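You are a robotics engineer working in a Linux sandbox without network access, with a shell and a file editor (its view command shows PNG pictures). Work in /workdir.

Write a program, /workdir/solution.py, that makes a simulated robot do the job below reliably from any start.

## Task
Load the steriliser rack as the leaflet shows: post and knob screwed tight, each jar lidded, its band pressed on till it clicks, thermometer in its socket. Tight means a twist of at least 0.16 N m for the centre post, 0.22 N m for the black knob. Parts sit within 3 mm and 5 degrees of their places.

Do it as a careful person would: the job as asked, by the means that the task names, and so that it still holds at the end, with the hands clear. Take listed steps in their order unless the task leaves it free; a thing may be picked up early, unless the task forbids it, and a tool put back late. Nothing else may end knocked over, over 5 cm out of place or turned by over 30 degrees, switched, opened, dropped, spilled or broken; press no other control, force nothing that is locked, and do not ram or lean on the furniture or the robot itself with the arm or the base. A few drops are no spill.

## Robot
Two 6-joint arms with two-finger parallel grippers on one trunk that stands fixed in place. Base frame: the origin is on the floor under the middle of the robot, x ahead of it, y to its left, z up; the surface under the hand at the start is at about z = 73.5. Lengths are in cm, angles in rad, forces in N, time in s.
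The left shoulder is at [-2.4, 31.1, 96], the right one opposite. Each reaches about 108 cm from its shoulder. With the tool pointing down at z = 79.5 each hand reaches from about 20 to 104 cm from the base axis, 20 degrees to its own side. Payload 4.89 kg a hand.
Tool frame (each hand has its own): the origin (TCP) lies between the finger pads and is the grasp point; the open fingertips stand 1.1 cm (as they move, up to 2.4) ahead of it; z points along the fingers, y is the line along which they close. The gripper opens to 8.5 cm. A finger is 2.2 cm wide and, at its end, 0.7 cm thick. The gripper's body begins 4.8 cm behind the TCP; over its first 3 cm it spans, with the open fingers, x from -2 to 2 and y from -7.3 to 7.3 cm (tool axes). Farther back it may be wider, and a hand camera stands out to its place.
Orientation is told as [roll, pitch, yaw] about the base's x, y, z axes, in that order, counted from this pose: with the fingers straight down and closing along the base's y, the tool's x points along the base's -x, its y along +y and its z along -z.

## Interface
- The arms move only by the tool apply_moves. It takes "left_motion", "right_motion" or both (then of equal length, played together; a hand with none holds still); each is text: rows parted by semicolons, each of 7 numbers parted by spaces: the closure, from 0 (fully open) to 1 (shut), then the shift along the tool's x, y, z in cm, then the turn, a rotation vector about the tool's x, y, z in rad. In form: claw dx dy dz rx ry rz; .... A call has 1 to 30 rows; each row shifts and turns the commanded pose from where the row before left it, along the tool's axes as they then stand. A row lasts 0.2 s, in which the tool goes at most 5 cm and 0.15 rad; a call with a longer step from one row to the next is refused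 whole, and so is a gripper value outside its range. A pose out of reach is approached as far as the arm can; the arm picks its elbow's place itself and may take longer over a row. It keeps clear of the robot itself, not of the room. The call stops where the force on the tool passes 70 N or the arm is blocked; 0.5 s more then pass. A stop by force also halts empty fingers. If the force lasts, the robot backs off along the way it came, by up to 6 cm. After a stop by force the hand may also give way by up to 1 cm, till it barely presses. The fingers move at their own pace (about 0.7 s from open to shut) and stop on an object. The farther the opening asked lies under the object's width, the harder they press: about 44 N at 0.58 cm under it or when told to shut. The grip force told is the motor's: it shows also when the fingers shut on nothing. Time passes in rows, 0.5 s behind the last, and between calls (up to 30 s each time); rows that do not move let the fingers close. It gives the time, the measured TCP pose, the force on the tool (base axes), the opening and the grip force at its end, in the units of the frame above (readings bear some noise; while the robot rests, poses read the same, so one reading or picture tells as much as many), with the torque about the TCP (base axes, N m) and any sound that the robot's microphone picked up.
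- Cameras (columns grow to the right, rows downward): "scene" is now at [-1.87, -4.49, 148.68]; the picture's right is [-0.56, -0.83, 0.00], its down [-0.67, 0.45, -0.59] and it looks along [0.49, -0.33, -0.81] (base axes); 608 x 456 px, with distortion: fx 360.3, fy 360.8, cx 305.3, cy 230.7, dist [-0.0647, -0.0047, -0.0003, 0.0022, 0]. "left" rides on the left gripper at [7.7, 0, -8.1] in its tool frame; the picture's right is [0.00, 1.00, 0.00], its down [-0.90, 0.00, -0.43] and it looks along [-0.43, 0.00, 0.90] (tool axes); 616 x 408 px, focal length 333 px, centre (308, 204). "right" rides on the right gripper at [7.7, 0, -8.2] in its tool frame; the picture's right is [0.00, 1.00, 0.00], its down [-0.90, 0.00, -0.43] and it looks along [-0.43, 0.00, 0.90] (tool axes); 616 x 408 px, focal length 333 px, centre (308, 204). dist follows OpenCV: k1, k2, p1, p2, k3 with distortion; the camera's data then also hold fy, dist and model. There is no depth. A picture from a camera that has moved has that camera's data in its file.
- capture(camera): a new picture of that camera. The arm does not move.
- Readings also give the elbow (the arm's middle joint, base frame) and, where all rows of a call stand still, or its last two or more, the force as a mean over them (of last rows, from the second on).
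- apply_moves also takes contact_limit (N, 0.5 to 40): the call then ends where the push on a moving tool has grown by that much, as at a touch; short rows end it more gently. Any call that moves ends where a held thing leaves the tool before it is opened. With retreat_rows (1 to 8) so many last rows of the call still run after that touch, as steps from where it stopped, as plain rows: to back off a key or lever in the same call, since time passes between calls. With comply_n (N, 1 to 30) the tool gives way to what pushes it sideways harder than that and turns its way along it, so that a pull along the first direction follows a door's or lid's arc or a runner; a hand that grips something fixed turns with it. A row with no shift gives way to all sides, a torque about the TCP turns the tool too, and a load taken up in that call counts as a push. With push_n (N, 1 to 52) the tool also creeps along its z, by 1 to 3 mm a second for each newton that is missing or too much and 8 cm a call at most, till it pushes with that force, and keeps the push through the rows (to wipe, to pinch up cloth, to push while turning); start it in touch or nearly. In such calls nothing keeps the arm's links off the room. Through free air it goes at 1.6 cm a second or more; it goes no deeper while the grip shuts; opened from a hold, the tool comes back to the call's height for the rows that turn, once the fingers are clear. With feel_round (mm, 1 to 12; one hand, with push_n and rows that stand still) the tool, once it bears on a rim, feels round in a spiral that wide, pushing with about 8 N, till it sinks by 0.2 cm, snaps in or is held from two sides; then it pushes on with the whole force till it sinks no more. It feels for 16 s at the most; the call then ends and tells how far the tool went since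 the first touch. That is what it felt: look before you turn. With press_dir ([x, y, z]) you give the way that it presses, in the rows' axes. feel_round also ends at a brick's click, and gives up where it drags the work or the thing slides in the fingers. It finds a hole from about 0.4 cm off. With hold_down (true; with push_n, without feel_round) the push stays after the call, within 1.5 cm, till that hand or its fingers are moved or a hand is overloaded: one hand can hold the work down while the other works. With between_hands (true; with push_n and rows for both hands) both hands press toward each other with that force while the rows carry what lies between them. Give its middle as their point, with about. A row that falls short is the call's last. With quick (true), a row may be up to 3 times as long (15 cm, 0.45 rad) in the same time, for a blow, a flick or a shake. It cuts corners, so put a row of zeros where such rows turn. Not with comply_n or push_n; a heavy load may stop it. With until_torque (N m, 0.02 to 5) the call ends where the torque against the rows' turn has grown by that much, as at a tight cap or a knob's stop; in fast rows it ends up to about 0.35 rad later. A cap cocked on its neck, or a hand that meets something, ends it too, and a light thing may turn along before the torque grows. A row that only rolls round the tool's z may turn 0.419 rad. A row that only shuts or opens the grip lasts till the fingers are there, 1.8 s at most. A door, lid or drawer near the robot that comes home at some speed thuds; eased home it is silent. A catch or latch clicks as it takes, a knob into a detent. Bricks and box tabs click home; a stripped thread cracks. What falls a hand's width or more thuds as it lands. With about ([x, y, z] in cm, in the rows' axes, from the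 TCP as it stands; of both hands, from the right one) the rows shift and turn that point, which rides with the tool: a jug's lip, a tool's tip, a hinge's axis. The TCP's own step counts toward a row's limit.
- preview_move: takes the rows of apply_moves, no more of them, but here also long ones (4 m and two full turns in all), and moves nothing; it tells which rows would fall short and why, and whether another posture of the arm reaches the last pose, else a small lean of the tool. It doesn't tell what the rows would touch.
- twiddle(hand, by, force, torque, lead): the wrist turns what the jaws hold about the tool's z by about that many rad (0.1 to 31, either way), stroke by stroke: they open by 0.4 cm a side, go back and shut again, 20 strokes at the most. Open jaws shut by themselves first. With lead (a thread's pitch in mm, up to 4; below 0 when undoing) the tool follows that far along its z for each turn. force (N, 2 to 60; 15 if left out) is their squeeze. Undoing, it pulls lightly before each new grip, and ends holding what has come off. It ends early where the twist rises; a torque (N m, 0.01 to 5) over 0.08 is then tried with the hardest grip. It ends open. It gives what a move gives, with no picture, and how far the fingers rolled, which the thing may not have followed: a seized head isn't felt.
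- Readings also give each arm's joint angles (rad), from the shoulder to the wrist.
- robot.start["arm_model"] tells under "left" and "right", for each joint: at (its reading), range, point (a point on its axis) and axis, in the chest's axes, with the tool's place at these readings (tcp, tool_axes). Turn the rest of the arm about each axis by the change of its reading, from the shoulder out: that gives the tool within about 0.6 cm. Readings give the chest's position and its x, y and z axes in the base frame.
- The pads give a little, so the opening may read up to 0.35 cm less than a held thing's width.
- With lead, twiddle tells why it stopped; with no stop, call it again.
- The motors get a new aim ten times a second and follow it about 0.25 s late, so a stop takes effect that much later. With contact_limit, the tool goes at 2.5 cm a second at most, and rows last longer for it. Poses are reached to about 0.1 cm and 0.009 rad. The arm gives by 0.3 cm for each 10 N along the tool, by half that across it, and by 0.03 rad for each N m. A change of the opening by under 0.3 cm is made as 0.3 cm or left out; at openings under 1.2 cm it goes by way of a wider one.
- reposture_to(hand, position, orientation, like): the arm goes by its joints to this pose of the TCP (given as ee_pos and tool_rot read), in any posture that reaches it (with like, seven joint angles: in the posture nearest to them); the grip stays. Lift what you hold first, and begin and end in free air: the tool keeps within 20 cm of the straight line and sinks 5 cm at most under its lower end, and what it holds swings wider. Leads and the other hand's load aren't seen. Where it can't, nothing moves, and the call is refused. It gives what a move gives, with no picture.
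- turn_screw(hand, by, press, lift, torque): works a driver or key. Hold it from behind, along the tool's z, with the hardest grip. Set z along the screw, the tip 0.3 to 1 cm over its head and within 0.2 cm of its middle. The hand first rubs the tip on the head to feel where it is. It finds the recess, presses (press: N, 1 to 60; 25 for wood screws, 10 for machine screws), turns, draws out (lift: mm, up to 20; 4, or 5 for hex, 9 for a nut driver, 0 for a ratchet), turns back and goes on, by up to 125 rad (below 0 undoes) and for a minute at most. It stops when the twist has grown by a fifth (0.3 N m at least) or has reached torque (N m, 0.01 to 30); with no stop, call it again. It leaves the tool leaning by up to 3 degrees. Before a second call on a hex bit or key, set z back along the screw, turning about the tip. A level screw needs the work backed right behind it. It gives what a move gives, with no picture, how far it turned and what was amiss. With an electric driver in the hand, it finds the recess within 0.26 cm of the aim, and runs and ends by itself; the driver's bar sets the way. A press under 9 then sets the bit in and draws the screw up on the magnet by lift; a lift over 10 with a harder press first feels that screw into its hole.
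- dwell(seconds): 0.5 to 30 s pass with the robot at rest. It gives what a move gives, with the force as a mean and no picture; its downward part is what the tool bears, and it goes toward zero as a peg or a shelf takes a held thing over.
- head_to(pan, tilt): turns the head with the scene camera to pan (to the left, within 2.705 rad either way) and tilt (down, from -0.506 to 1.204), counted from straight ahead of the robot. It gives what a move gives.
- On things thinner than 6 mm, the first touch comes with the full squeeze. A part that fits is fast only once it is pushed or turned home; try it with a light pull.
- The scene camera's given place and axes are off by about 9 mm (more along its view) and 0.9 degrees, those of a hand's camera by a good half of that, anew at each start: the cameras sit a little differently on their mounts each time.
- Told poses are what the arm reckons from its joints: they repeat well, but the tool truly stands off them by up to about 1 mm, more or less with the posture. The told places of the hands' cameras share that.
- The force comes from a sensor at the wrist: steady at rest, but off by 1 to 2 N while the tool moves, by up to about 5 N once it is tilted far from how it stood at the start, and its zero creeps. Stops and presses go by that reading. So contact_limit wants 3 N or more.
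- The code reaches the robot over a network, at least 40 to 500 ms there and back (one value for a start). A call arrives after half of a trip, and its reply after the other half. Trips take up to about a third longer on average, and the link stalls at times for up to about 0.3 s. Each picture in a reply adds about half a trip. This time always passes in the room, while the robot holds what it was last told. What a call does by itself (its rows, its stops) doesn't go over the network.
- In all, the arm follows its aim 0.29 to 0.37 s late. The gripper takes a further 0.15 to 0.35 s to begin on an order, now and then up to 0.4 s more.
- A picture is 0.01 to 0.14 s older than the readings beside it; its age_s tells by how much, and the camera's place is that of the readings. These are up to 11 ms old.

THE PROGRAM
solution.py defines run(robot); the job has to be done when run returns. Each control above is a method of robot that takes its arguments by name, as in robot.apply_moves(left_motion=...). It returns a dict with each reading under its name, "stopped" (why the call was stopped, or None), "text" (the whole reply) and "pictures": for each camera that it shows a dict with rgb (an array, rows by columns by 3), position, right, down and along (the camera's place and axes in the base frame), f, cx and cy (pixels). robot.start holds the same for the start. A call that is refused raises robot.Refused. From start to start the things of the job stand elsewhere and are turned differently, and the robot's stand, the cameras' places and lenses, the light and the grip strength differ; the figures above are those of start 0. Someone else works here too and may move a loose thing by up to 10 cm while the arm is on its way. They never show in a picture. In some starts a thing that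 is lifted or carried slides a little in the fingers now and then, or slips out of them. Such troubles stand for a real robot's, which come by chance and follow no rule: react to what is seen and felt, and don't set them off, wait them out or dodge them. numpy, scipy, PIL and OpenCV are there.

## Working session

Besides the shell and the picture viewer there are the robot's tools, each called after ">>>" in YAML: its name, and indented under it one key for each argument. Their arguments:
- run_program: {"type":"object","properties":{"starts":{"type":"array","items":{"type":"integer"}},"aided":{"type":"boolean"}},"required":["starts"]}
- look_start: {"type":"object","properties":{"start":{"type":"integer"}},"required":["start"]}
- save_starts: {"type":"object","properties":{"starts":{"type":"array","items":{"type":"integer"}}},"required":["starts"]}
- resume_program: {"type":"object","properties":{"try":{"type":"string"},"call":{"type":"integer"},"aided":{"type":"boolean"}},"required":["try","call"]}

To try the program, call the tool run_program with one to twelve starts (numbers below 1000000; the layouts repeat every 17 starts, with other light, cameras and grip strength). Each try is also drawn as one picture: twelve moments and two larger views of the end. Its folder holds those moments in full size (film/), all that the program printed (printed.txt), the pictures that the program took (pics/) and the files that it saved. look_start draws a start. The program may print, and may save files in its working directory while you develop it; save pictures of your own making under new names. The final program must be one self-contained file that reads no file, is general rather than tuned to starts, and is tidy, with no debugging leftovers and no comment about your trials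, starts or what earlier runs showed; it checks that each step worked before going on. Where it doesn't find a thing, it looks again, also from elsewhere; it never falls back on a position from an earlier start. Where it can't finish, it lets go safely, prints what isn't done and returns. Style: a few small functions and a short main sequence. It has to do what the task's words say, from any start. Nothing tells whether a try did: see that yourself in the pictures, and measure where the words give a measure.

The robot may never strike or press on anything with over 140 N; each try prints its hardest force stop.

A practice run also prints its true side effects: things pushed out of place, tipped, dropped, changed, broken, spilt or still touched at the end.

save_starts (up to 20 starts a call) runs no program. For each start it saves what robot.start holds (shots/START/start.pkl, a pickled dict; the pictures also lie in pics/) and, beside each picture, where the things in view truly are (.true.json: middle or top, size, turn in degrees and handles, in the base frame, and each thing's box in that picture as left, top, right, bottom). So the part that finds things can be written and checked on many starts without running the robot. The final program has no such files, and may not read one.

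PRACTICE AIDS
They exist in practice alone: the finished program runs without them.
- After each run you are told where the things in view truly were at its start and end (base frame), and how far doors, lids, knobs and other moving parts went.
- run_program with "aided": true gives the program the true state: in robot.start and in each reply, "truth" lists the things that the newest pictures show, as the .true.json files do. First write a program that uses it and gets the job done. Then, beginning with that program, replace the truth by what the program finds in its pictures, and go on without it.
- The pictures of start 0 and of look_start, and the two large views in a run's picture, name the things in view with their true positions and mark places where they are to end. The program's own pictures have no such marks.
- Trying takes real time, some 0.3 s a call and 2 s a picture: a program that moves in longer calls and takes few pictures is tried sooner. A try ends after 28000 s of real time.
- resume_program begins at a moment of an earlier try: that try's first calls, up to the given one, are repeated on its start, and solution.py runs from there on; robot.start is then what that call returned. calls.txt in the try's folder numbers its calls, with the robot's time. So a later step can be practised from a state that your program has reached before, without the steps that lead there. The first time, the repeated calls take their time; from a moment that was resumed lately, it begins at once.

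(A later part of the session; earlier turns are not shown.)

View /workdir/runs/027_start114/film.png

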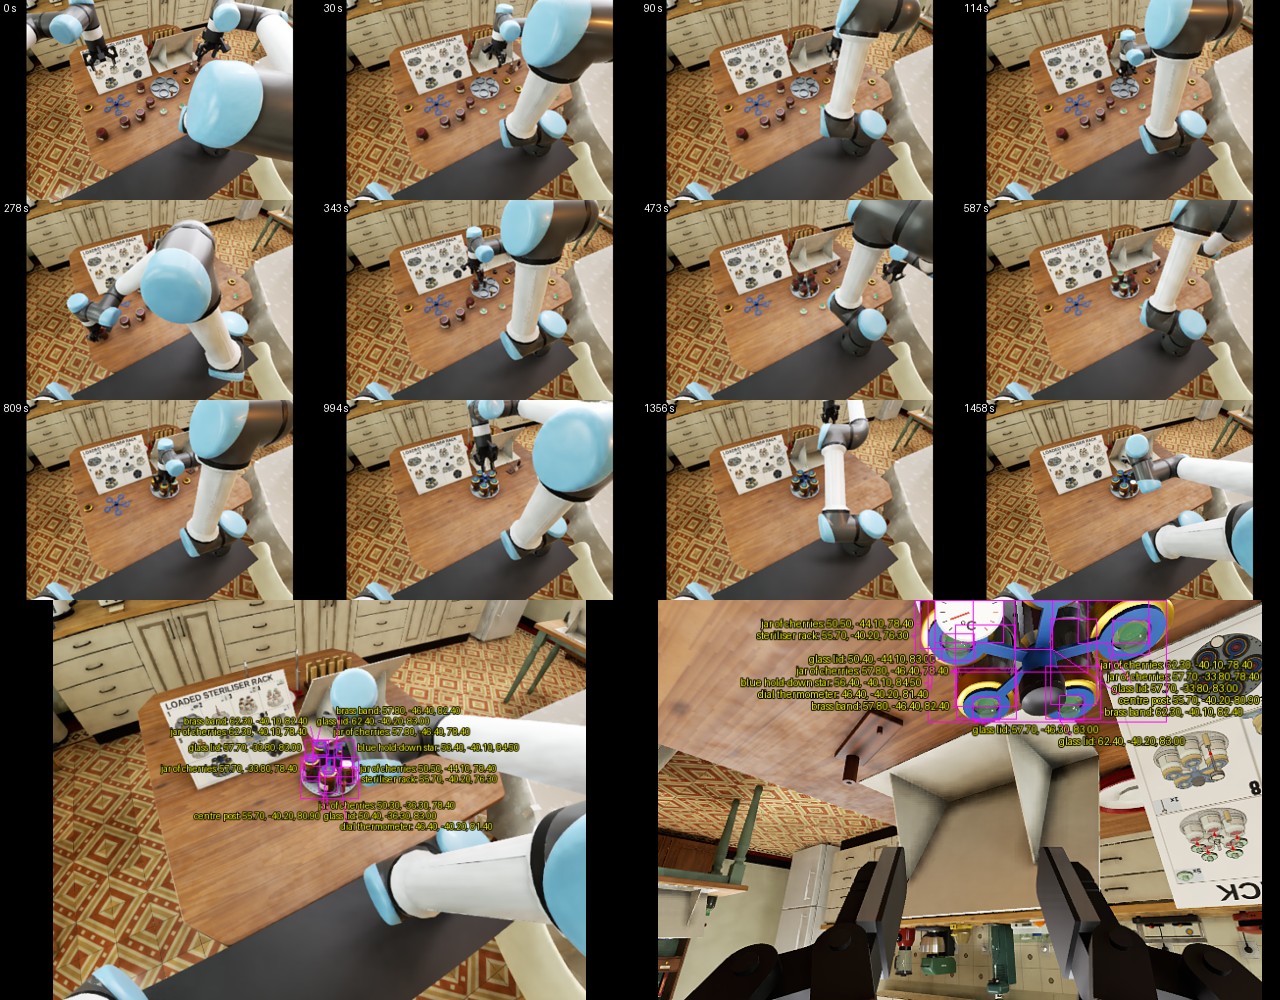

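```bash
cd /workdir && wc runs/027_start114/calls.txt && grep -n -i -E "stop|force" runs/027_start114/calls.txt | cut -c1-300 | head -40; head -5 runs/027_start114/calls.txt | cut -c1-300
```

```text
  644  2576 15141 runs/027_start114/calls.txt
1 3.4 s apply_moves
2 3.7 s preview_move
3 6.4 s apply_moves
4 6.7 s capture
5 7.1 s preview_move
```

```bash
cd /workdir && awk '$2>950' runs/027_start114/calls.txt | awk '{printf "%s:%s:%s  ", $1,$2,$4} END{print ""}' | fold -w 220; ls runs/027_start114/pics | tail -80 | tr '\n' ' '; ls runs/027_start114/film; ls dev src; cat dev/mk.py
```

```text
451:950.6:apply_moves  452:954.0:apply_moves  453:958.2:apply_moves  454:958.5:capture  455:962.6:apply_moves  456:963.8:apply_moves  457:964.9:apply_moves  458:966.0:apply_moves  459:968.4:apply_moves  460:970.3:apply_m
oves  461:970.6:preview_move  462:974.2:apply_moves  463:974.4:capture  464:976.1:apply_moves  465:983.0:apply_moves  466:984.6:apply_moves  467:984.8:capture  468:986.6:apply_moves  469:987.9:apply_moves  470:988.2:capt
ure  471:988.7:preview_move  472:991.5:apply_moves  473:991.7:capture  474:992.1:preview_move  475:994.5:apply_moves  476:994.7:capture  477:995.1:preview_move  478:997.0:apply_moves  479:997.3:capture  480:999.2:apply_m
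oves  481:1000.4:apply_moves  482:1000.6:preview_move  483:1003.2:apply_moves  484:1003.4:capture  485:1003.9:preview_move  486:1006.8:apply_moves  487:1007.1:capture  488:1007.5:preview_move  489:1011.3:apply_moves  490
:1011.6:capture  491:1012.0:preview_move  492:1012.3:preview_move  493:1014.5:apply_moves  494:1014.8:capture  495:1015.2:preview_move  496:1019.0:apply_moves  497:1019.3:capture  498:1019.7:preview_move  499:1020.0:prev
iew_move  500:1023.1:apply_moves  501:1023.4:capture  502:1040.2:preview_move  503:1042.0:apply_moves  504:1042.3:capture  505:1042.7:preview_move  506:1046.0:apply_moves  507:1046.2:capture  508:1046.6:preview_move  509
:1048.6:apply_moves  510:1048.8:capture  511:1049.7:preview_move  512:1050.7:preview_move  513:1053.2:apply_moves  514:1058.0:apply_moves  515:1062.3:apply_moves  516:1062.6:capture  517:1064.1:apply_moves  518:1068.0:ap
ply_moves  519:1069.2:apply_moves  520:1070.3:apply_moves  521:1072.7:apply_moves  522:1074.6:apply_moves  523:1074.9:preview_move  524:1075.2:preview_move  525:1081.4:apply_moves  526:1088.2:apply_moves  527:1091.1:appl
y_moves  528:1092.6:apply_moves  529:1093.9:apply_moves  530:1094.2:preview_move  531:1097.5:apply_moves  532:1097.8:capture  533:1098.2:preview_move  534:1100.7:apply_moves  535:1100.9:capture  536:1101.3:preview_move  
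537:1104.2:apply_moves  538:1104.4:capture  539:1105.2:preview_move  540:1106.4:apply_moves  541:1110.4:apply_moves  542:1114.8:apply_moves  543:1115.1:capture  544:1116.5:apply_moves  545:1117.7:apply_moves  546:1118.8:
apply_moves  547:1122.5:apply_moves  548:1123.7:apply_moves  549:1124.8:apply_moves  550:1125.9:apply_moves  551:1127.4:apply_moves  552:1129.3:apply_moves  553:1129.7:preview_move  554:1132.9:apply_moves  555:1133.2:cap
ture  556:1134.9:apply_moves  557:1138.3:apply_moves  558:1139.8:apply_moves  559:1141.4:apply_moves  560:1142.5:apply_moves  561:1143.6:apply_moves  562:1144.7:apply_moves  563:1145.9:apply_moves  564:1147.6:apply_moves
  565:1218.5:twiddle  566:1287.1:twiddle  567:1325.8:twiddle  568:1327.3:apply_moves  569:1327.7:preview_move  570:1329.6:apply_moves  571:1331.5:apply_moves  572:1332.8:apply_moves  573:1335.1:apply_moves  574:1337.3:ap
ply_moves  575:1337.6:preview_move  576:1339.8:apply_moves  577:1340.0:capture  578:1340.5:preview_move  579:1342.2:apply_moves  580:1342.5:capture  581:1343.2:preview_move  582:1346.7:apply_moves  583:1347.0:capture  58
4:1347.4:preview_move  585:1349.9:apply_moves  586:1350.2:capture  587:1350.6:preview_move  588:1352.8:apply_moves  589:1353.0:capture  590:1353.6:preview_move  591:1353.9:preview_move  592:1355.8:apply_moves  593:1358.7
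:apply_moves  594:1362.3:apply_moves  595:1362.6:capture  596:1364.0:apply_moves  597:1367.9:apply_moves  598:1369.0:apply_moves  599:1370.2:apply_moves  600:1371.3:apply_moves  601:1373.5:apply_moves  602:1375.2:apply_m
oves  603:1375.5:preview_move  604:1375.8:preview_move  605:1376.0:preview_move  606:1382.8:apply_moves  607:1389.4:apply_moves  608:1392.5:apply_moves  609:1394.0:apply_moves  610:1395.3:apply_moves  611:1395.6:preview_
move  612:1402.2:apply_moves  613:1402.5:capture  614:1402.9:preview_move  615:1405.2:apply_moves  616:1405.5:capture  617:1405.9:preview_move  618:1408.1:apply_moves  619:1408.4:capture  620:1409.1:preview_move  621:141
0.2:apply_moves  622:1412.5:apply_moves  623:1417.0:apply_moves  624:1417.2:capture  625:1418.8:apply_moves  626:1419.9:apply_moves  627:1423.6:apply_moves  628:1424.7:apply_moves  629:1427.1:apply_moves  630:1428.8:appl
y_moves  631:1429.1:preview_move  632:1433.7:apply_moves  633:1433.9:capture  634:1438.7:apply_moves  635:1445.4:apply_moves  636:1446.9:apply_moves  637:1448.6:apply_moves  638:1450.4:apply_moves  639:1451.7:apply_moves
  640:1453.2:apply_moves  641:1454.8:apply_moves  642:1456.1:apply_moves  643:1456.4:capture  644:1457.9:apply_moves  
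429_right.json 429_right.png 440_right.json 440_right.png 449_right.json 449_right.png 464_right.json 464_right.png 473_right.json 473_right.png 482_right.json 482_right.png 497_right.json 497_right.png 506_right.json 506_right.png 510_right.json 510_right.png 513_right.json 513_right.png 516_right.json 516_right.png 520_right.json 520_right.png 523_right.json 523_right.png 528_right.json 528_right.png 531_right.json 531_right.png 534_right.json 534_right.png 538_right.json 538_right.png 541_right.json 541_right.png 545_right.json 545_right.png 548_right.json 548_right.png 551_right.json 551_right.png 555_right.json 555_right.png 561_right.json 561_right.png 577_right.json 577_right.png 580_right.json 580_right.png 584_right.json 584_right.png 589_right.json 589_right.png 601_right.json 601_right.png 625_right.json 625_right.png 628_right.json 628_right.png 631_right.json 631_right.png 634_right.json 634_right.png 637_right.json 637_right.png 644_right.json 644_right.png 662_right.json 662_right.png 665_right.json 665_right.png 668_right.json 668_right.png 673_right.json 673_right.png 683_right.json 683_right.png 693_right.json 693_right.png 00_0s.png
01_30s.png
02_90s.png
03_114s.png
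04_278s.png
05_343s.png
06_473s.png
07_587s.png
08_809s.png
09_994s.png
10_1356s.png
11_1458s.png
dev:
cases.py
ed.py
exp.py
exp2.py
exp3.py
geo.py
hook.py
lg.py
lib0.py
lib1.py
mk.py
mont.py
off.py
recal.py
sh.sh
t_cal.py
t_dim.py
t_fallen.py
t_fit.py
t_over.py
t_parts.py
t_replay.py
t_scan.py
t_slide.py
t_star.py
t_star2.py
t_tcp.py

src:
a_head.py
b_models.py
c_vision.py
d_hand.py
e_scene.py
f_plan.py
g_carry.py
h_task.py
import glob,sys
src=''.join(open(f).read() for f in sorted(glob.glob('/workdir/src/*.py'))).rstrip()+'\n'
open('/workdir/main.py','w').write(src)
if len(sys.argv)>1:
    open('/workdir/solution.py','w').write(src+(''.join(open('/workdir/dev/%s.py'%h).read() for h in sys.argv[1:]) if sys.argv[1]!='final' else ''))
```

```bash
cd /workdir && cat dev/hook.py; cat dev/lg.py; cat dev/mont.py; awk '$2<950' runs/027_start114/calls.txt | awk '{printf "%s:%s:%s ", $1,$2,substr($4,1,1)} END{print ""}' | fold -w 220
```

```text
# ---- development logging
import json as _json, sys as _sys, time as _time, traceback as _tb
_log = open('log.txt', 'w'); _pics = open('views.jsonl', 'w'); _T0 = _time.time(); _S = {'n': 0, 'pic': 0, 'truth': [], 'hand': None}
_STD = ('clock', 'left_', 'right_', 'chest', 'head pan', 'left joints', 'right joints', 'truth')
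_NAMES = {'rack': 'steriliser', 'post': 'centre post', 'jar': 'jar of', 'lid': 'glass lid', 'band': 'brass band', 'star': 'star', 'knob': 'knob', 'thermometer': 'thermo'}
def _say(*a): print(*a, file=_log, flush=True)
def _r(v, n=2): return '[' + ' '.join(f'{x:.{n}f}' for x in v) + ']'
def _who(): return '<'.join(f.name for f in _tb.extract_stack()[-3:-8:-1] if f.name not in ('play', 'call', '_wrapped', '<lambda>'))[:40]
class _Robot:
    def __init__(s, r): s._r = r; s.start = r.start; s.Refused = r.Refused
    def __getattr__(s, name):
        def call(**kw):
            _S['n'] += 1
            try: res = getattr(s._r, name)(**kw)
            except s.Refused as e:
                _say(_S['n'], name, 'REFUSED', str(e)[:200]); raise
            if name == 'capture':
                _S['truth'] = res.get('truth', [])
            elif name == 'preview_move':
                if 'every row is in reach' not in res['text']: _say(_S['n'], 'preview:', res['text'][:160].replace('\n', ' '))
            else:
                h = 'left' if 'left_motion' in kw else 'right'
                extra = [l[:230 if 'stopped in row' not in l else 75] for l in res['text'].split('\n') if l and not l.startswith(_STD) and 'stops so far' not in l]
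                opts = {k: v for k, v in kw.items() if 'motion' not in k and k not in ('press_dir', 'hand')}
                _say(_S['n'], _who(), opts or '', _r(res[h + '_ee_pos']), _r(res[h + '_tool_rot']), 'F', _r(res[h + '_ft_force'], 0), 'w', res[h + '_width'], round(res[h + '_grasp_force']), 't%.0f/%.0f' % (res['clock'], _time.time() - _T0), *extra)
            return res
        return call
_look = Hand.look
def _newlook(s):
    v = _look(s); _S['pic'] += 1; v.n = _S['n']; v.truth = _S['truth']
    cv2.imwrite('v%03d.png' % _S['n'], v.picture['rgb'][:, :, ::-1])
    print(_json.dumps({'n': _S['n'], 'who': _who(), 'tool': s.pose.tolist(), 'width': s.width, 'mount': s.corrections[1].tolist(), 'offset': s.corrections[0].tolist(), 'truth': v.truth,
                       'picture': {k: np.asarray(x).tolist() for k, x in v.picture.items() if k != 'rgb'}}), file=_pics, flush=True)
    return v
Hand.look = _newlook
_fit = fit
def fit(views, kind, pose, spread, about=None):
    p, sc = _fit(views, kind, pose, spread, about)
    who = _who()
    if 'find_parts' not in who and 'calibrate' not in who:
        c = p[:3, 3] + p[:3, 2] * kind.body[:, 2].max() / 2
        T = [t for t in getattr(views[-1], 'truth', []) if _NAMES[kind.name] in t['name']]
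        t = min(T, key=lambda t: norm(c - t['centre'])) if T else None
        _say('   fit', kind.name, who, 'v%d' % getattr(views[-1], 'n', 0), _r(p[:3, 3]), 'lean %.1f' % np.degrees(lean(p)), 'moved', _r((p - pose)[:3, 3]), 'score %.2f' % sc,
             *(['err', _r(c - t['centre']), 'tilt', t['tilt']] if t else []))
        print(_json.dumps({'fit': kind.name, 'who': who, 'views': [getattr(v, 'n', 0) for v in views], 'from': pose.tolist(), 'pose': p.tolist(), 'score': float(sc)}), file=_pics, flush=True)
    return p, sc
_find_parts = find_parts
def find_parts(views, scene):
    _find_parts(views, scene)
    _say('   parts', *[t.kind.name + '!' * (t.kind in FALLEN) + _r(t.middle(), 1) for t in scene.loose], 'rack', _r(scene.rack[:3, 3]), round(heading(scene.rack), 3))
_choose = choose
def choose(*a, **k):
    o = _choose(*a, **k)
    _say('   choose', o and (o[3].kind.name, 'cost %.2f gap %.2f' % o[:2], _r(o[2][:3, 3]), 'yaw %.2f' % heading(o[2]), 'sin pitch %.2f' % o[2][2, 0], o[4].height, o[4].reach))
    return o
_persist = persist
def persist(hand, scene, name, step, *arguments):
    _say('==', name, getattr(step, 'func', step).__name__)
    return _persist(hand, scene, name, step, *arguments)
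_expect = expect
def expect(condition, trouble):
    if not condition: _say('!! MISHAP', trouble)
    _expect(condition, trouble)
_run = run
def run(robot):
    try: _run(_Robot(robot))
    except Exception:
        _say(_tb.format_exc()); raise
    print('calls', _S['n'], 'real %.0f s' % (_time.time() - _T0))
import sys,json,os; sys.path.insert(0,'/workdir/dev')
from off import *
def load(run):
    V={};F=[]
    for l in open(f'/workdir/runs/{run}/views.jsonl'):
        d=json.loads(l)
        if 'fit' in d: F.append(d); continue
        p=d['picture']; p['rgb']=cv2.imread(f'/workdir/runs/{run}/v%03d.png'%d['n'])[:,:,::-1]
        v=View(p,np.array(d['tool']),d['width'],np.array(d.get('offset',np.eye(4))),np.array(d['mount'])); v.truth=d['truth']; v.who=d['who']; v.n=d['n']; V[d['n']]=v
    return V,F
def tr(v,kind): return [t for t in v.truth if NAMES[kind.name] in t['name']]
def crop(v,p,size=100,z=3):
    c=v.pixels(np.array([p],float))[0]
    if not(20<c[0]<596 and 20<c[1]<388): return None
    im=cv2.getRectSubPix(v.picture['rgb'][:,:,::-1].copy(),(size,size),(float(c[0]),float(c[1])))
    return cv2.resize(im,None,fx=z,fy=z,interpolation=cv2.INTER_CUBIC)
import sys,cv2,numpy as np
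out,cols,scale=sys.argv[1],int(sys.argv[2]),float(sys.argv[3])
ims=[cv2.imread(f) for f in sys.argv[4:]]
ims=[cv2.resize(i,None,fx=scale,fy=scale,interpolation=cv2.INTER_CUBIC if scale>1 else cv2.INTER_AREA) for i in ims]
H=max(i.shape[0] for i in ims);W=max(i.shape[1] for i in ims)
ims=[np.pad(i,((0,H-i.shape[0]),(0,W-i.shape[1]),(0,0))) for i in ims]
while len(ims)%cols: ims.append(ims[0]*0)
cv2.imwrite(out,np.vstack([np.hstack(ims[i:i+cols]) for i in range(0,len(ims),cols)]))
1:3.4:a 2:3.7:p 3:6.4:a 4:6.7:c 5:7.1:p 6:10.0:a 7:10.3:c 8:10.7:p 9:13.6:a 10:13.9:c 11:14.3:p 12:14.6:p 13:16.8:a 14:17.1:c 15:17.5:p 16:21.3:a 17:21.6:c 18:22.0:p 19:22.3:p 20:22.5:p 21:25.6:a 22:25.9:c 23:29.7:a 24:2
9.9:c 25:32.5:a 26:32.8:c 27:36.2:a 28:36.5:c 29:38.7:a 30:39.0:c 31:42.0:a 32:42.3:c 33:44.0:a 34:44.2:c 35:72.4:p 36:76.2:a 37:76.4:c 38:76.8:p 39:79.2:a 40:79.4:c 41:79.8:p 42:82.3:a 43:82.6:c 44:83.2:p 45:85.3:a 46:8
8.4:a 47:90.3:a 48:90.6:c 49:92.0:a 50:93.1:a 51:97.1:a 52:98.2:a 53:99.3:a 54:100.5:a 55:102.6:a 56:104.4:a 57:104.7:p 58:107.8:a 59:108.1:c 60:114.1:a 61:115.2:a 62:116.3:a 63:117.4:a 64:121.1:a 65:122.6:a 66:124.1:a 6
7:125.3:a 68:126.4:a 69:127.5:a 70:128.6:a 71:129.8:a 72:130.9:a 73:133.1:a 74:199.6:t 75:247.7:t 76:249.2:a 77:249.5:p 78:251.6:a 79:253.6:a 80:255.1:a 81:256.2:a 82:257.3:a 83:258.5:a 84:261.0:a 85:262.3:a 86:263.2:p 8
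7:265.2:a 88:268.9:a 89:272.1:a 90:272.4:c 91:273.7:a 92:277.6:a 93:278.8:a 94:280.9:a 95:282.9:a 96:283.2:p 97:287.5:a 98:287.8:c 99:293.4:a 100:294.6:a 101:299.4:a 102:300.9:a 103:302.5:a 104:303.8:a 105:304.1:c 106:30
5.2:p 107:306.3:a 108:309.0:a 109:312.3:a 110:312.6:c 111:316.5:a 112:318.7:a 113:320.4:a 114:320.7:p 115:325.1:a 116:325.4:c 117:331.1:a 118:336.0:a 119:337.5:a 120:339.1:a 121:340.4:a 122:340.6:c 123:341.6:p 124:342.8:
a 125:347.7:a 126:350.9:a 127:351.2:c 128:352.5:a 129:353.6:a 130:354.8:a 131:358.7:a 132:359.8:a 133:362.0:a 134:363.9:a 135:364.2:p 136:367.6:a 137:367.9:c 138:373.5:a 139:374.6:a 140:379.8:a 141:381.3:a 142:382.8:a 14
3:384.2:a 144:384.4:c 145:385.3:p 146:386.4:a 147:388.6:a 148:391.8:a 149:392.1:c 150:396.2:a 151:397.3:a 152:398.4:a 153:399.6:a 154:401.9:a 155:403.9:a 156:404.2:p 157:408.5:a 158:408.8:c 159:414.6:a 160:419.5:a 161:42
1.0:a 162:422.5:a 163:423.8:a 164:424.1:c 165:424.8:p 166:425.9:a 167:429.1:a 168:432.3:a 169:432.6:c 170:436.7:a 171:437.8:a 172:439.0:a 173:441.1:a 174:442.9:a 175:443.2:p 176:447.5:a 177:447.8:c 178:453.4:a 179:454.6:
a 180:455.7:a 181:456.8:a 182:461.8:a 183:463.3:a 184:464.8:a 185:466.1:a 186:466.4:c 187:467.4:p 188:469.3:a 189:473.0:a 190:476.9:a 191:477.2:c 192:478.5:a 193:482.3:a 194:484.0:a 195:485.7:a 196:486.0:p 197:490.6:a 19
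8:490.8:c 199:494.6:a 200:495.7:a 201:496.8:a 202:500.1:a 203:501.6:a 204:503.4:a 205:504.7:a 206:505.0:c 207:505.9:p 208:507.0:a 209:510.5:a 210:514.4:a 211:514.7:c 212:518.6:a 213:519.7:a 214:522.1:a 215:524.0:a 216:52
4.4:p 217:528.7:a 218:529.0:c 219:532.6:a 220:533.7:a 221:536.9:a 222:538.5:a 223:540.0:a 224:541.3:a 225:541.5:c 226:542.4:p 227:543.5:a 228:545.8:a 229:549.8:a 230:550.0:c 231:551.4:a 232:555.3:a 233:556.4:a 234:557.5:
a 235:558.6:a 236:560.8:a 237:562.7:a 238:563.0:p 239:565.5:a 240:565.8:c 241:569.5:a 242:572.8:a 243:574.4:a 244:576.0:a 245:577.3:a 246:577.5:c 247:578.3:p 248:579.4:a 249:582.7:a 250:586.7:a 251:587.0:c 252:588.3:a 25
3:592.2:a 254:594.4:a 255:596.3:a 256:596.6:p 257:599.9:a 258:600.2:c 259:603.9:a 260:607.2:a 261:608.8:a 262:610.3:a 263:611.6:a 264:611.9:c 265:612.5:p 266:613.6:a 267:616.3:a 268:620.3:a 269:620.5:c 270:621.8:a 271:62
6.0:a 272:627.1:a 273:628.5:a 274:629.6:a 275:632.6:a 276:634.3:a 277:634.6:p 278:637.6:a 279:637.9:c 280:641.5:a 281:644.8:a 282:646.3:a 283:647.9:a 284:649.2:a 285:649.5:c 286:650.8:p 287:652.5:a 288:655.0:a 289:659.6:
a 290:659.9:c 291:661.2:a 292:662.4:a 293:663.5:a 294:667.2:a 295:668.4:a 296:669.5:a 297:670.6:a 298:673.0:a 299:674.7:a 300:675.0:p 301:678.2:a 302:678.4:c 303:681.8:a 304:682.9:a 305:684.0:a 306:685.2:a 307:688.9:a 30
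8:690.5:a 309:692.2:a 310:693.5:a 311:693.8:c 312:694.3:p 313:696.0:a 314:697.8:a 315:700.9:a 316:703.2:a 317:705.7:a 318:707.0:a 319:708.1:a 320:709.1:p 321:710.8:a 322:714.3:a 323:719.0:a 324:719.2:c 325:720.6:a 326:72
1.8:a 327:725.5:a 328:726.6:a 329:727.8:a 330:728.9:a 331:730.4:a 332:732.1:a 333:732.5:p 334:738.4:a 335:738.7:c 336:742.0:a 337:743.1:a 338:744.2:a 339:745.4:a 340:749.4:a 341:750.9:a 342:752.6:a 343:753.9:a 344:754.2:
c 345:754.7:p 346:757.2:a 347:759.0:a 348:762.1:a 349:763.2:a 350:764.3:a 351:765.5:a 352:767.8:a 353:770.3:a 354:771.6:a 355:772.8:a 356:773.7:p 357:775.4:a 358:780.1:a 359:784.7:a 360:785.0:c 361:789.1:a 362:790.3:a 36
3:791.4:a 364:793.6:a 365:795.5:a 366:795.9:p 367:800.4:a 368:800.7:c 369:804.1:a 370:805.2:a 371:809.0:a 372:810.6:a 373:812.1:a 374:813.4:a 375:813.7:c 376:814.2:p 377:816.3:a 378:817.9:a 379:821.0:a 380:822.1:a 381:82
3.2:a 382:825.8:a 383:828.3:a 384:829.6:a 385:830.5:p 386:832.2:a 387:835.9:a 388:840.4:a 389:840.7:c 390:842.0:a 391:845.9:a 392:847.1:a 393:848.2:a 394:849.3:a 395:851.7:a 396:853.4:a 397:853.7:p 398:858.2:a 399:858.5:
c 400:861.8:a 401:862.9:a 402:864.0:a 403:865.2:a 404:869.0:a 405:870.5:a 406:872.0:a 407:873.3:a 408:873.6:c 409:874.1:p 410:876.5:a 411:878.2:a 412:881.3:a 413:883.5:a 414:886.0:a 415:888.6:a 416:889.8:a 417:890.9:a 41
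8:891.7:p 419:893.4:a 420:896.6:a 421:901.2:a 422:901.5:c 423:902.8:a 424:904.0:a 425:905.1:a 426:908.8:a 427:911.2:a 428:912.9:a 429:913.3:p 430:915.8:a 431:916.1:c 432:919.5:a 433:920.6:a 434:921.8:a 435:922.9:a 436:92
6.6:a 437:928.1:a 438:929.7:a 439:931.0:a 440:931.3:c 441:931.8:p 442:934.7:a 443:936.4:a 444:939.5:a 445:941.8:a 446:944.3:a 447:946.8:a 448:948.0:a 449:949.1:a 450:949.4:p 
```

```bash
cd /workdir && python dev/mk.py hook && md5sum main.py
```

```text
6f5f7815f355bae8b8c76609fdff9a97  main.py
```

>>> run_program:
  starts: [114,112]
  aided: true

```text
start 114: the program ran to its end; ended at 1468 s after 633 calls; force stops 0; side effects: none; picture: runs/028_start114/film.png
truly, at the start (base frame, cm): steriliser rack middle [55.7, -40.2, 76.3], turned -89.0 degrees; jar of cherries middle [46.1, -24.0, 77.2], turned -78.0 degrees; jar of cherries middle [40.7, -15.0, 77.2], turned -157.0 degrees; jar of cherries middle [40.4, -5.0, 77.2], turned -120.0 degrees; jar of cherries middle [39.4, 8.9, 77.2], turned -147.0 degrees; jar of cherries middle [60.7, -23.9, 77.2], turned -111.0 degrees; glass lid middle [38.1, -29.2, 75.0], turned 100.0 degrees; glass lid middle [35.6, -41.9, 75.0], turned 163.0 degrees; glass lid middle [48.0, -77.0, 75.0], turned 71.0 degrees; glass lid middle [55.6, -85.2, 75.0], turned 72.0 degrees; glass lid middle [24.5, -80.0, 75.0], turned 115.0 degrees; blue hold-down star middle [58.4, -4.2, 74.8], turned -62.0 degrees; dial thermometer middle [65.4, -70.9, 75.3], turned -91.0 degrees; centre post middle [61.2, -66.9, 80.9], turned -75.0 degrees; brass band middle [42.6, -60.6, 74.3], turned -73.0 degrees; brass band middle [53.5, -57.8, 74.3], turned 12.0 degrees
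truly, at the end (base frame, cm): steriliser rack middle [55.6, -40.1, 76.3], turned -89.0 degrees; jar of cherries middle [50.4, -44.1, 78.4], turned 177.0 degrees; jar of cherries middle [57.8, -46.3, 78.4], turned 107.0 degrees; jar of cherries middle [50.2, -36.3, 78.4], turned -165.0 degrees; jar of cherries middle [62.3, -40.0, 78.4], turned 132.0 degrees; jar of cherries middle [57.6, -33.7, 78.4], turned 159.0 degrees; glass lid middle [50.2, -36.2, 83.0], turned 94.0 degrees; glass lid middle [57.8, -46.3, 83.0], turned 172.0 degrees; glass lid middle [50.5, -44.1, 83.0], turned 118.0 degrees; glass lid middle [57.6, -33.6, 83.0], turned 156.0 degrees; glass lid middle [62.4, -40.0, 83.0], turned -176.0 degrees; blue hold-down star middle [56.3, -40.1, 84.5], turned -89.0 degrees; dial thermometer middle [46.3, -40.4, 81.4], turned 54.0 degrees; centre post middle [55.6, -40.1, 80.9], turned -49.0 degrees; brass band middle [62.3, -40.0, 82.4], turned -27.0 degrees; brass band middle [57.8, -46.3, 82.4], turned -9.0 degrees
jar: it is not where it was
The rack is loaded.
calls 633 real 1718 s

start 112: the program ran to its end; ended at 1420 s after 600 calls; force stops 0; side effects: none; picture: runs/028_start112/film.png
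truly, at the start (base frame, cm): steriliser rack middle [64.8, -46.5, 76.3], turned -88.0 degrees; jar of cherries middle [36.7, -30.2, 77.2], turned 153.0 degrees; jar of cherries middle [46.5, -36.9, 77.2], turned -6.0 degrees; jar of cherries middle [46.7, -23.1, 77.2], turned -50.0 degrees; jar of cherries middle [44.2, -7.1, 77.2], turned -97.0 degrees; jar of cherries middle [72.3, -30.1, 77.2], turned 38.0 degrees; glass lid middle [58.0, -67.5, 75.0], turned -166.0 degrees; glass lid middle [43.4, -45.5, 75.0], turned 95.0 degrees; glass lid middle [61.7, -86.1, 75.0], turned -168.0 degrees; glass lid middle [55.0, -100.0, 75.0], turned 59.0 degrees; glass lid middle [63.3, -93.5, 75.0], turned -170.0 degrees; blue hold-down star middle [66.2, -12.6, 74.8], turned -45.0 degrees; dial thermometer middle [77.1, -69.9, 75.3], turned -44.0 degrees; centre post middle [73.1, -69.6, 80.9], turned -84.0 degrees; brass band middle [72.3, -61.8, 74.3], turned 90.0 degrees; brass band middle [34.8, -79.5, 74.3], turned 124.0 degrees
truly, at the end (base frame, cm): steriliser rack middle [64.8, -46.5, 76.3], turned -88.0 degrees; jar of cherries middle [59.7, -50.6, 78.4], turned 59.0 degrees; jar of cherries middle [67.0, -52.8, 78.4], turned -56.0 degrees; jar of cherries middle [71.5, -46.3, 78.4], turned -92.0 degrees; jar of cherries middle [59.4, -42.8, 78.4], turned -124.0 degrees; jar of cherries middle [66.6, -40.2, 78.4], turned -42.0 degrees; glass lid middle [59.4, -42.8, 83.0], turned -140.0 degrees; glass lid middle [67.0, -52.8, 83.0], turned 90.0 degrees; glass lid middle [59.7, -50.5, 83.0], turned -122.0 degrees; glass lid middle [71.5, -46.3, 83.0], turned 108.0 degrees; glass lid middle [66.6, -40.1, 83.0], turned -90.0 degrees; blue hold-down star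 middle [65.4, -46.5, 84.5], turned -88.0 degrees; dial thermometer middle [55.5, -46.9, 81.4], turned -136.0 degrees; centre post middle [64.8, -46.5, 80.9], turned -41.0 degrees; brass band middle [67.0, -52.8, 82.4], turned 144.0 degrees; brass band middle [71.5, -46.3, 82.4], turned -166.0 degrees
post: it slipped over its place
The rack is loaded.
calls 600 real 1598 s
```

```bash
cd /workdir && python dev/mk.py final && md5sum solution.py tmp/sol_027.py && grep -h -o -E "[^.]*stops so far[^.]*" -r runs/0*/log.txt 2>/dev/null | sort | uniq -c | head; cat runs/027_start112/printed.txt; ls runs/027_start114/pics | tr '\n' ' ' | fold -w 220 | head -20
```

```text
6f5f7815f355bae8b8c76609fdff9a97  solution.py
6f5f7815f355bae8b8c76609fdff9a97  tmp/sol_027.py
star: it slipped
thermometer: it is not where it was
thermometer: the fingers missed it
thermometer: the fingers missed it
thermometer: it is not where it was
thermometer: it slipped
The rack is loaded.
000_left.json 000_left.png 000_right.json 000_right.png 000_scene.json 000_scene.png 005_right.json 005_right.png 008_right.json 008_right.png 012_right.json 012_right.png 016_right.json 016_right.png 020_right.json 020_
right.png 025_right.json 025_right.png 028_right.json 028_right.png 030_right.json 030_right.png 033_right.json 033_right.png 035_right.json 035_right.png 038_right.json 038_right.png 040_right.json 040_right.png 044_rig
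ht.json 044_right.png 048_right.json 048_right.png 051_right.json 051_right.png 058_right.json 058_right.png 071_right.json 071_right.png 109_right.json 109_right.png 118_right.json 118_right.png 126_right.json 126_right
.png 132_right.json 132_right.png 138_right.json 138_right.png 145_right.json 145_right.png 151_right.json 151_right.png 162_right.json 162_right.png 170_right.json 170_right.png 175_right.json 175_right.png 185_right.js
on 185_right.png 192_right.json 192_right.png 197_right.json 197_right.png 206_right.json 206_right.png 215_right.json 215_right.png 221_right.json 221_right.png 228_right.json 228_right.png 237_right.json 237_right.png 
242_right.json 242_right.png 250_right.json 250_right.png 257_right.json 257_right.png 262_right.json 262_right.png 273_right.json 273_right.png 279_right.json 279_right.png 284_right.json 284_right.png 292_right.json 29
2_right.png 298_right.json 298_right.png 304_right.json 304_right.png 314_right.json 314_right.png 320_right.json 320_right.png 326_right.json 326_right.png 338_right.json 338_right.png 348_right.json 348_right.png 361_r
ight.json 361_right.png 373_right.json 373_right.png 382_right.json 382_right.png 399_right.json 399_right.png 407_right.json 407_right.png 415_right.json 415_right.png 429_right.json 429_right.png 440_right.json 440_rig
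ht.png 449_right.json 449_right.png 464_right.json 464_right.png 473_right.json 473_right.png 482_right.json 482_right.png 497_right.json 497_right.png 506_right.json 506_right.png 510_right.json 510_right.png 513_right.
json 513_right.png 516_right.json 516_right.png 520_right.json 520_right.png 523_right.json 523_right.png 528_right.json 528_right.png 531_right.json 531_right.png 534_right.json 534_right.png 538_right.json 538_right.pn
g 541_right.json 541_right.png 545_right.json 545_right.png 548_right.json 548_right.png 551_right.json 551_right.png 555_right.json 555_right.png 561_right.json 561_right.png 577_right.json 577_right.png 580_right.json 
580_right.png 584_right.json 584_right.png 589_right.json 589_right.png 601_right.json 601_right.png 625_right.json 625_right.png 628_right.json 628_right.png 631_right.json 631_right.png 634_right.json 634_right.png 637
_right.json 637_right.png 644_right.json 644_right.png 662_right.json 662_right.png 665_right.json 665_right.png 668_right.json 668_right.png 673_right.json 673_right.png 683_right.json 683_right.png 693_right.json 693_r
ight.png 
```

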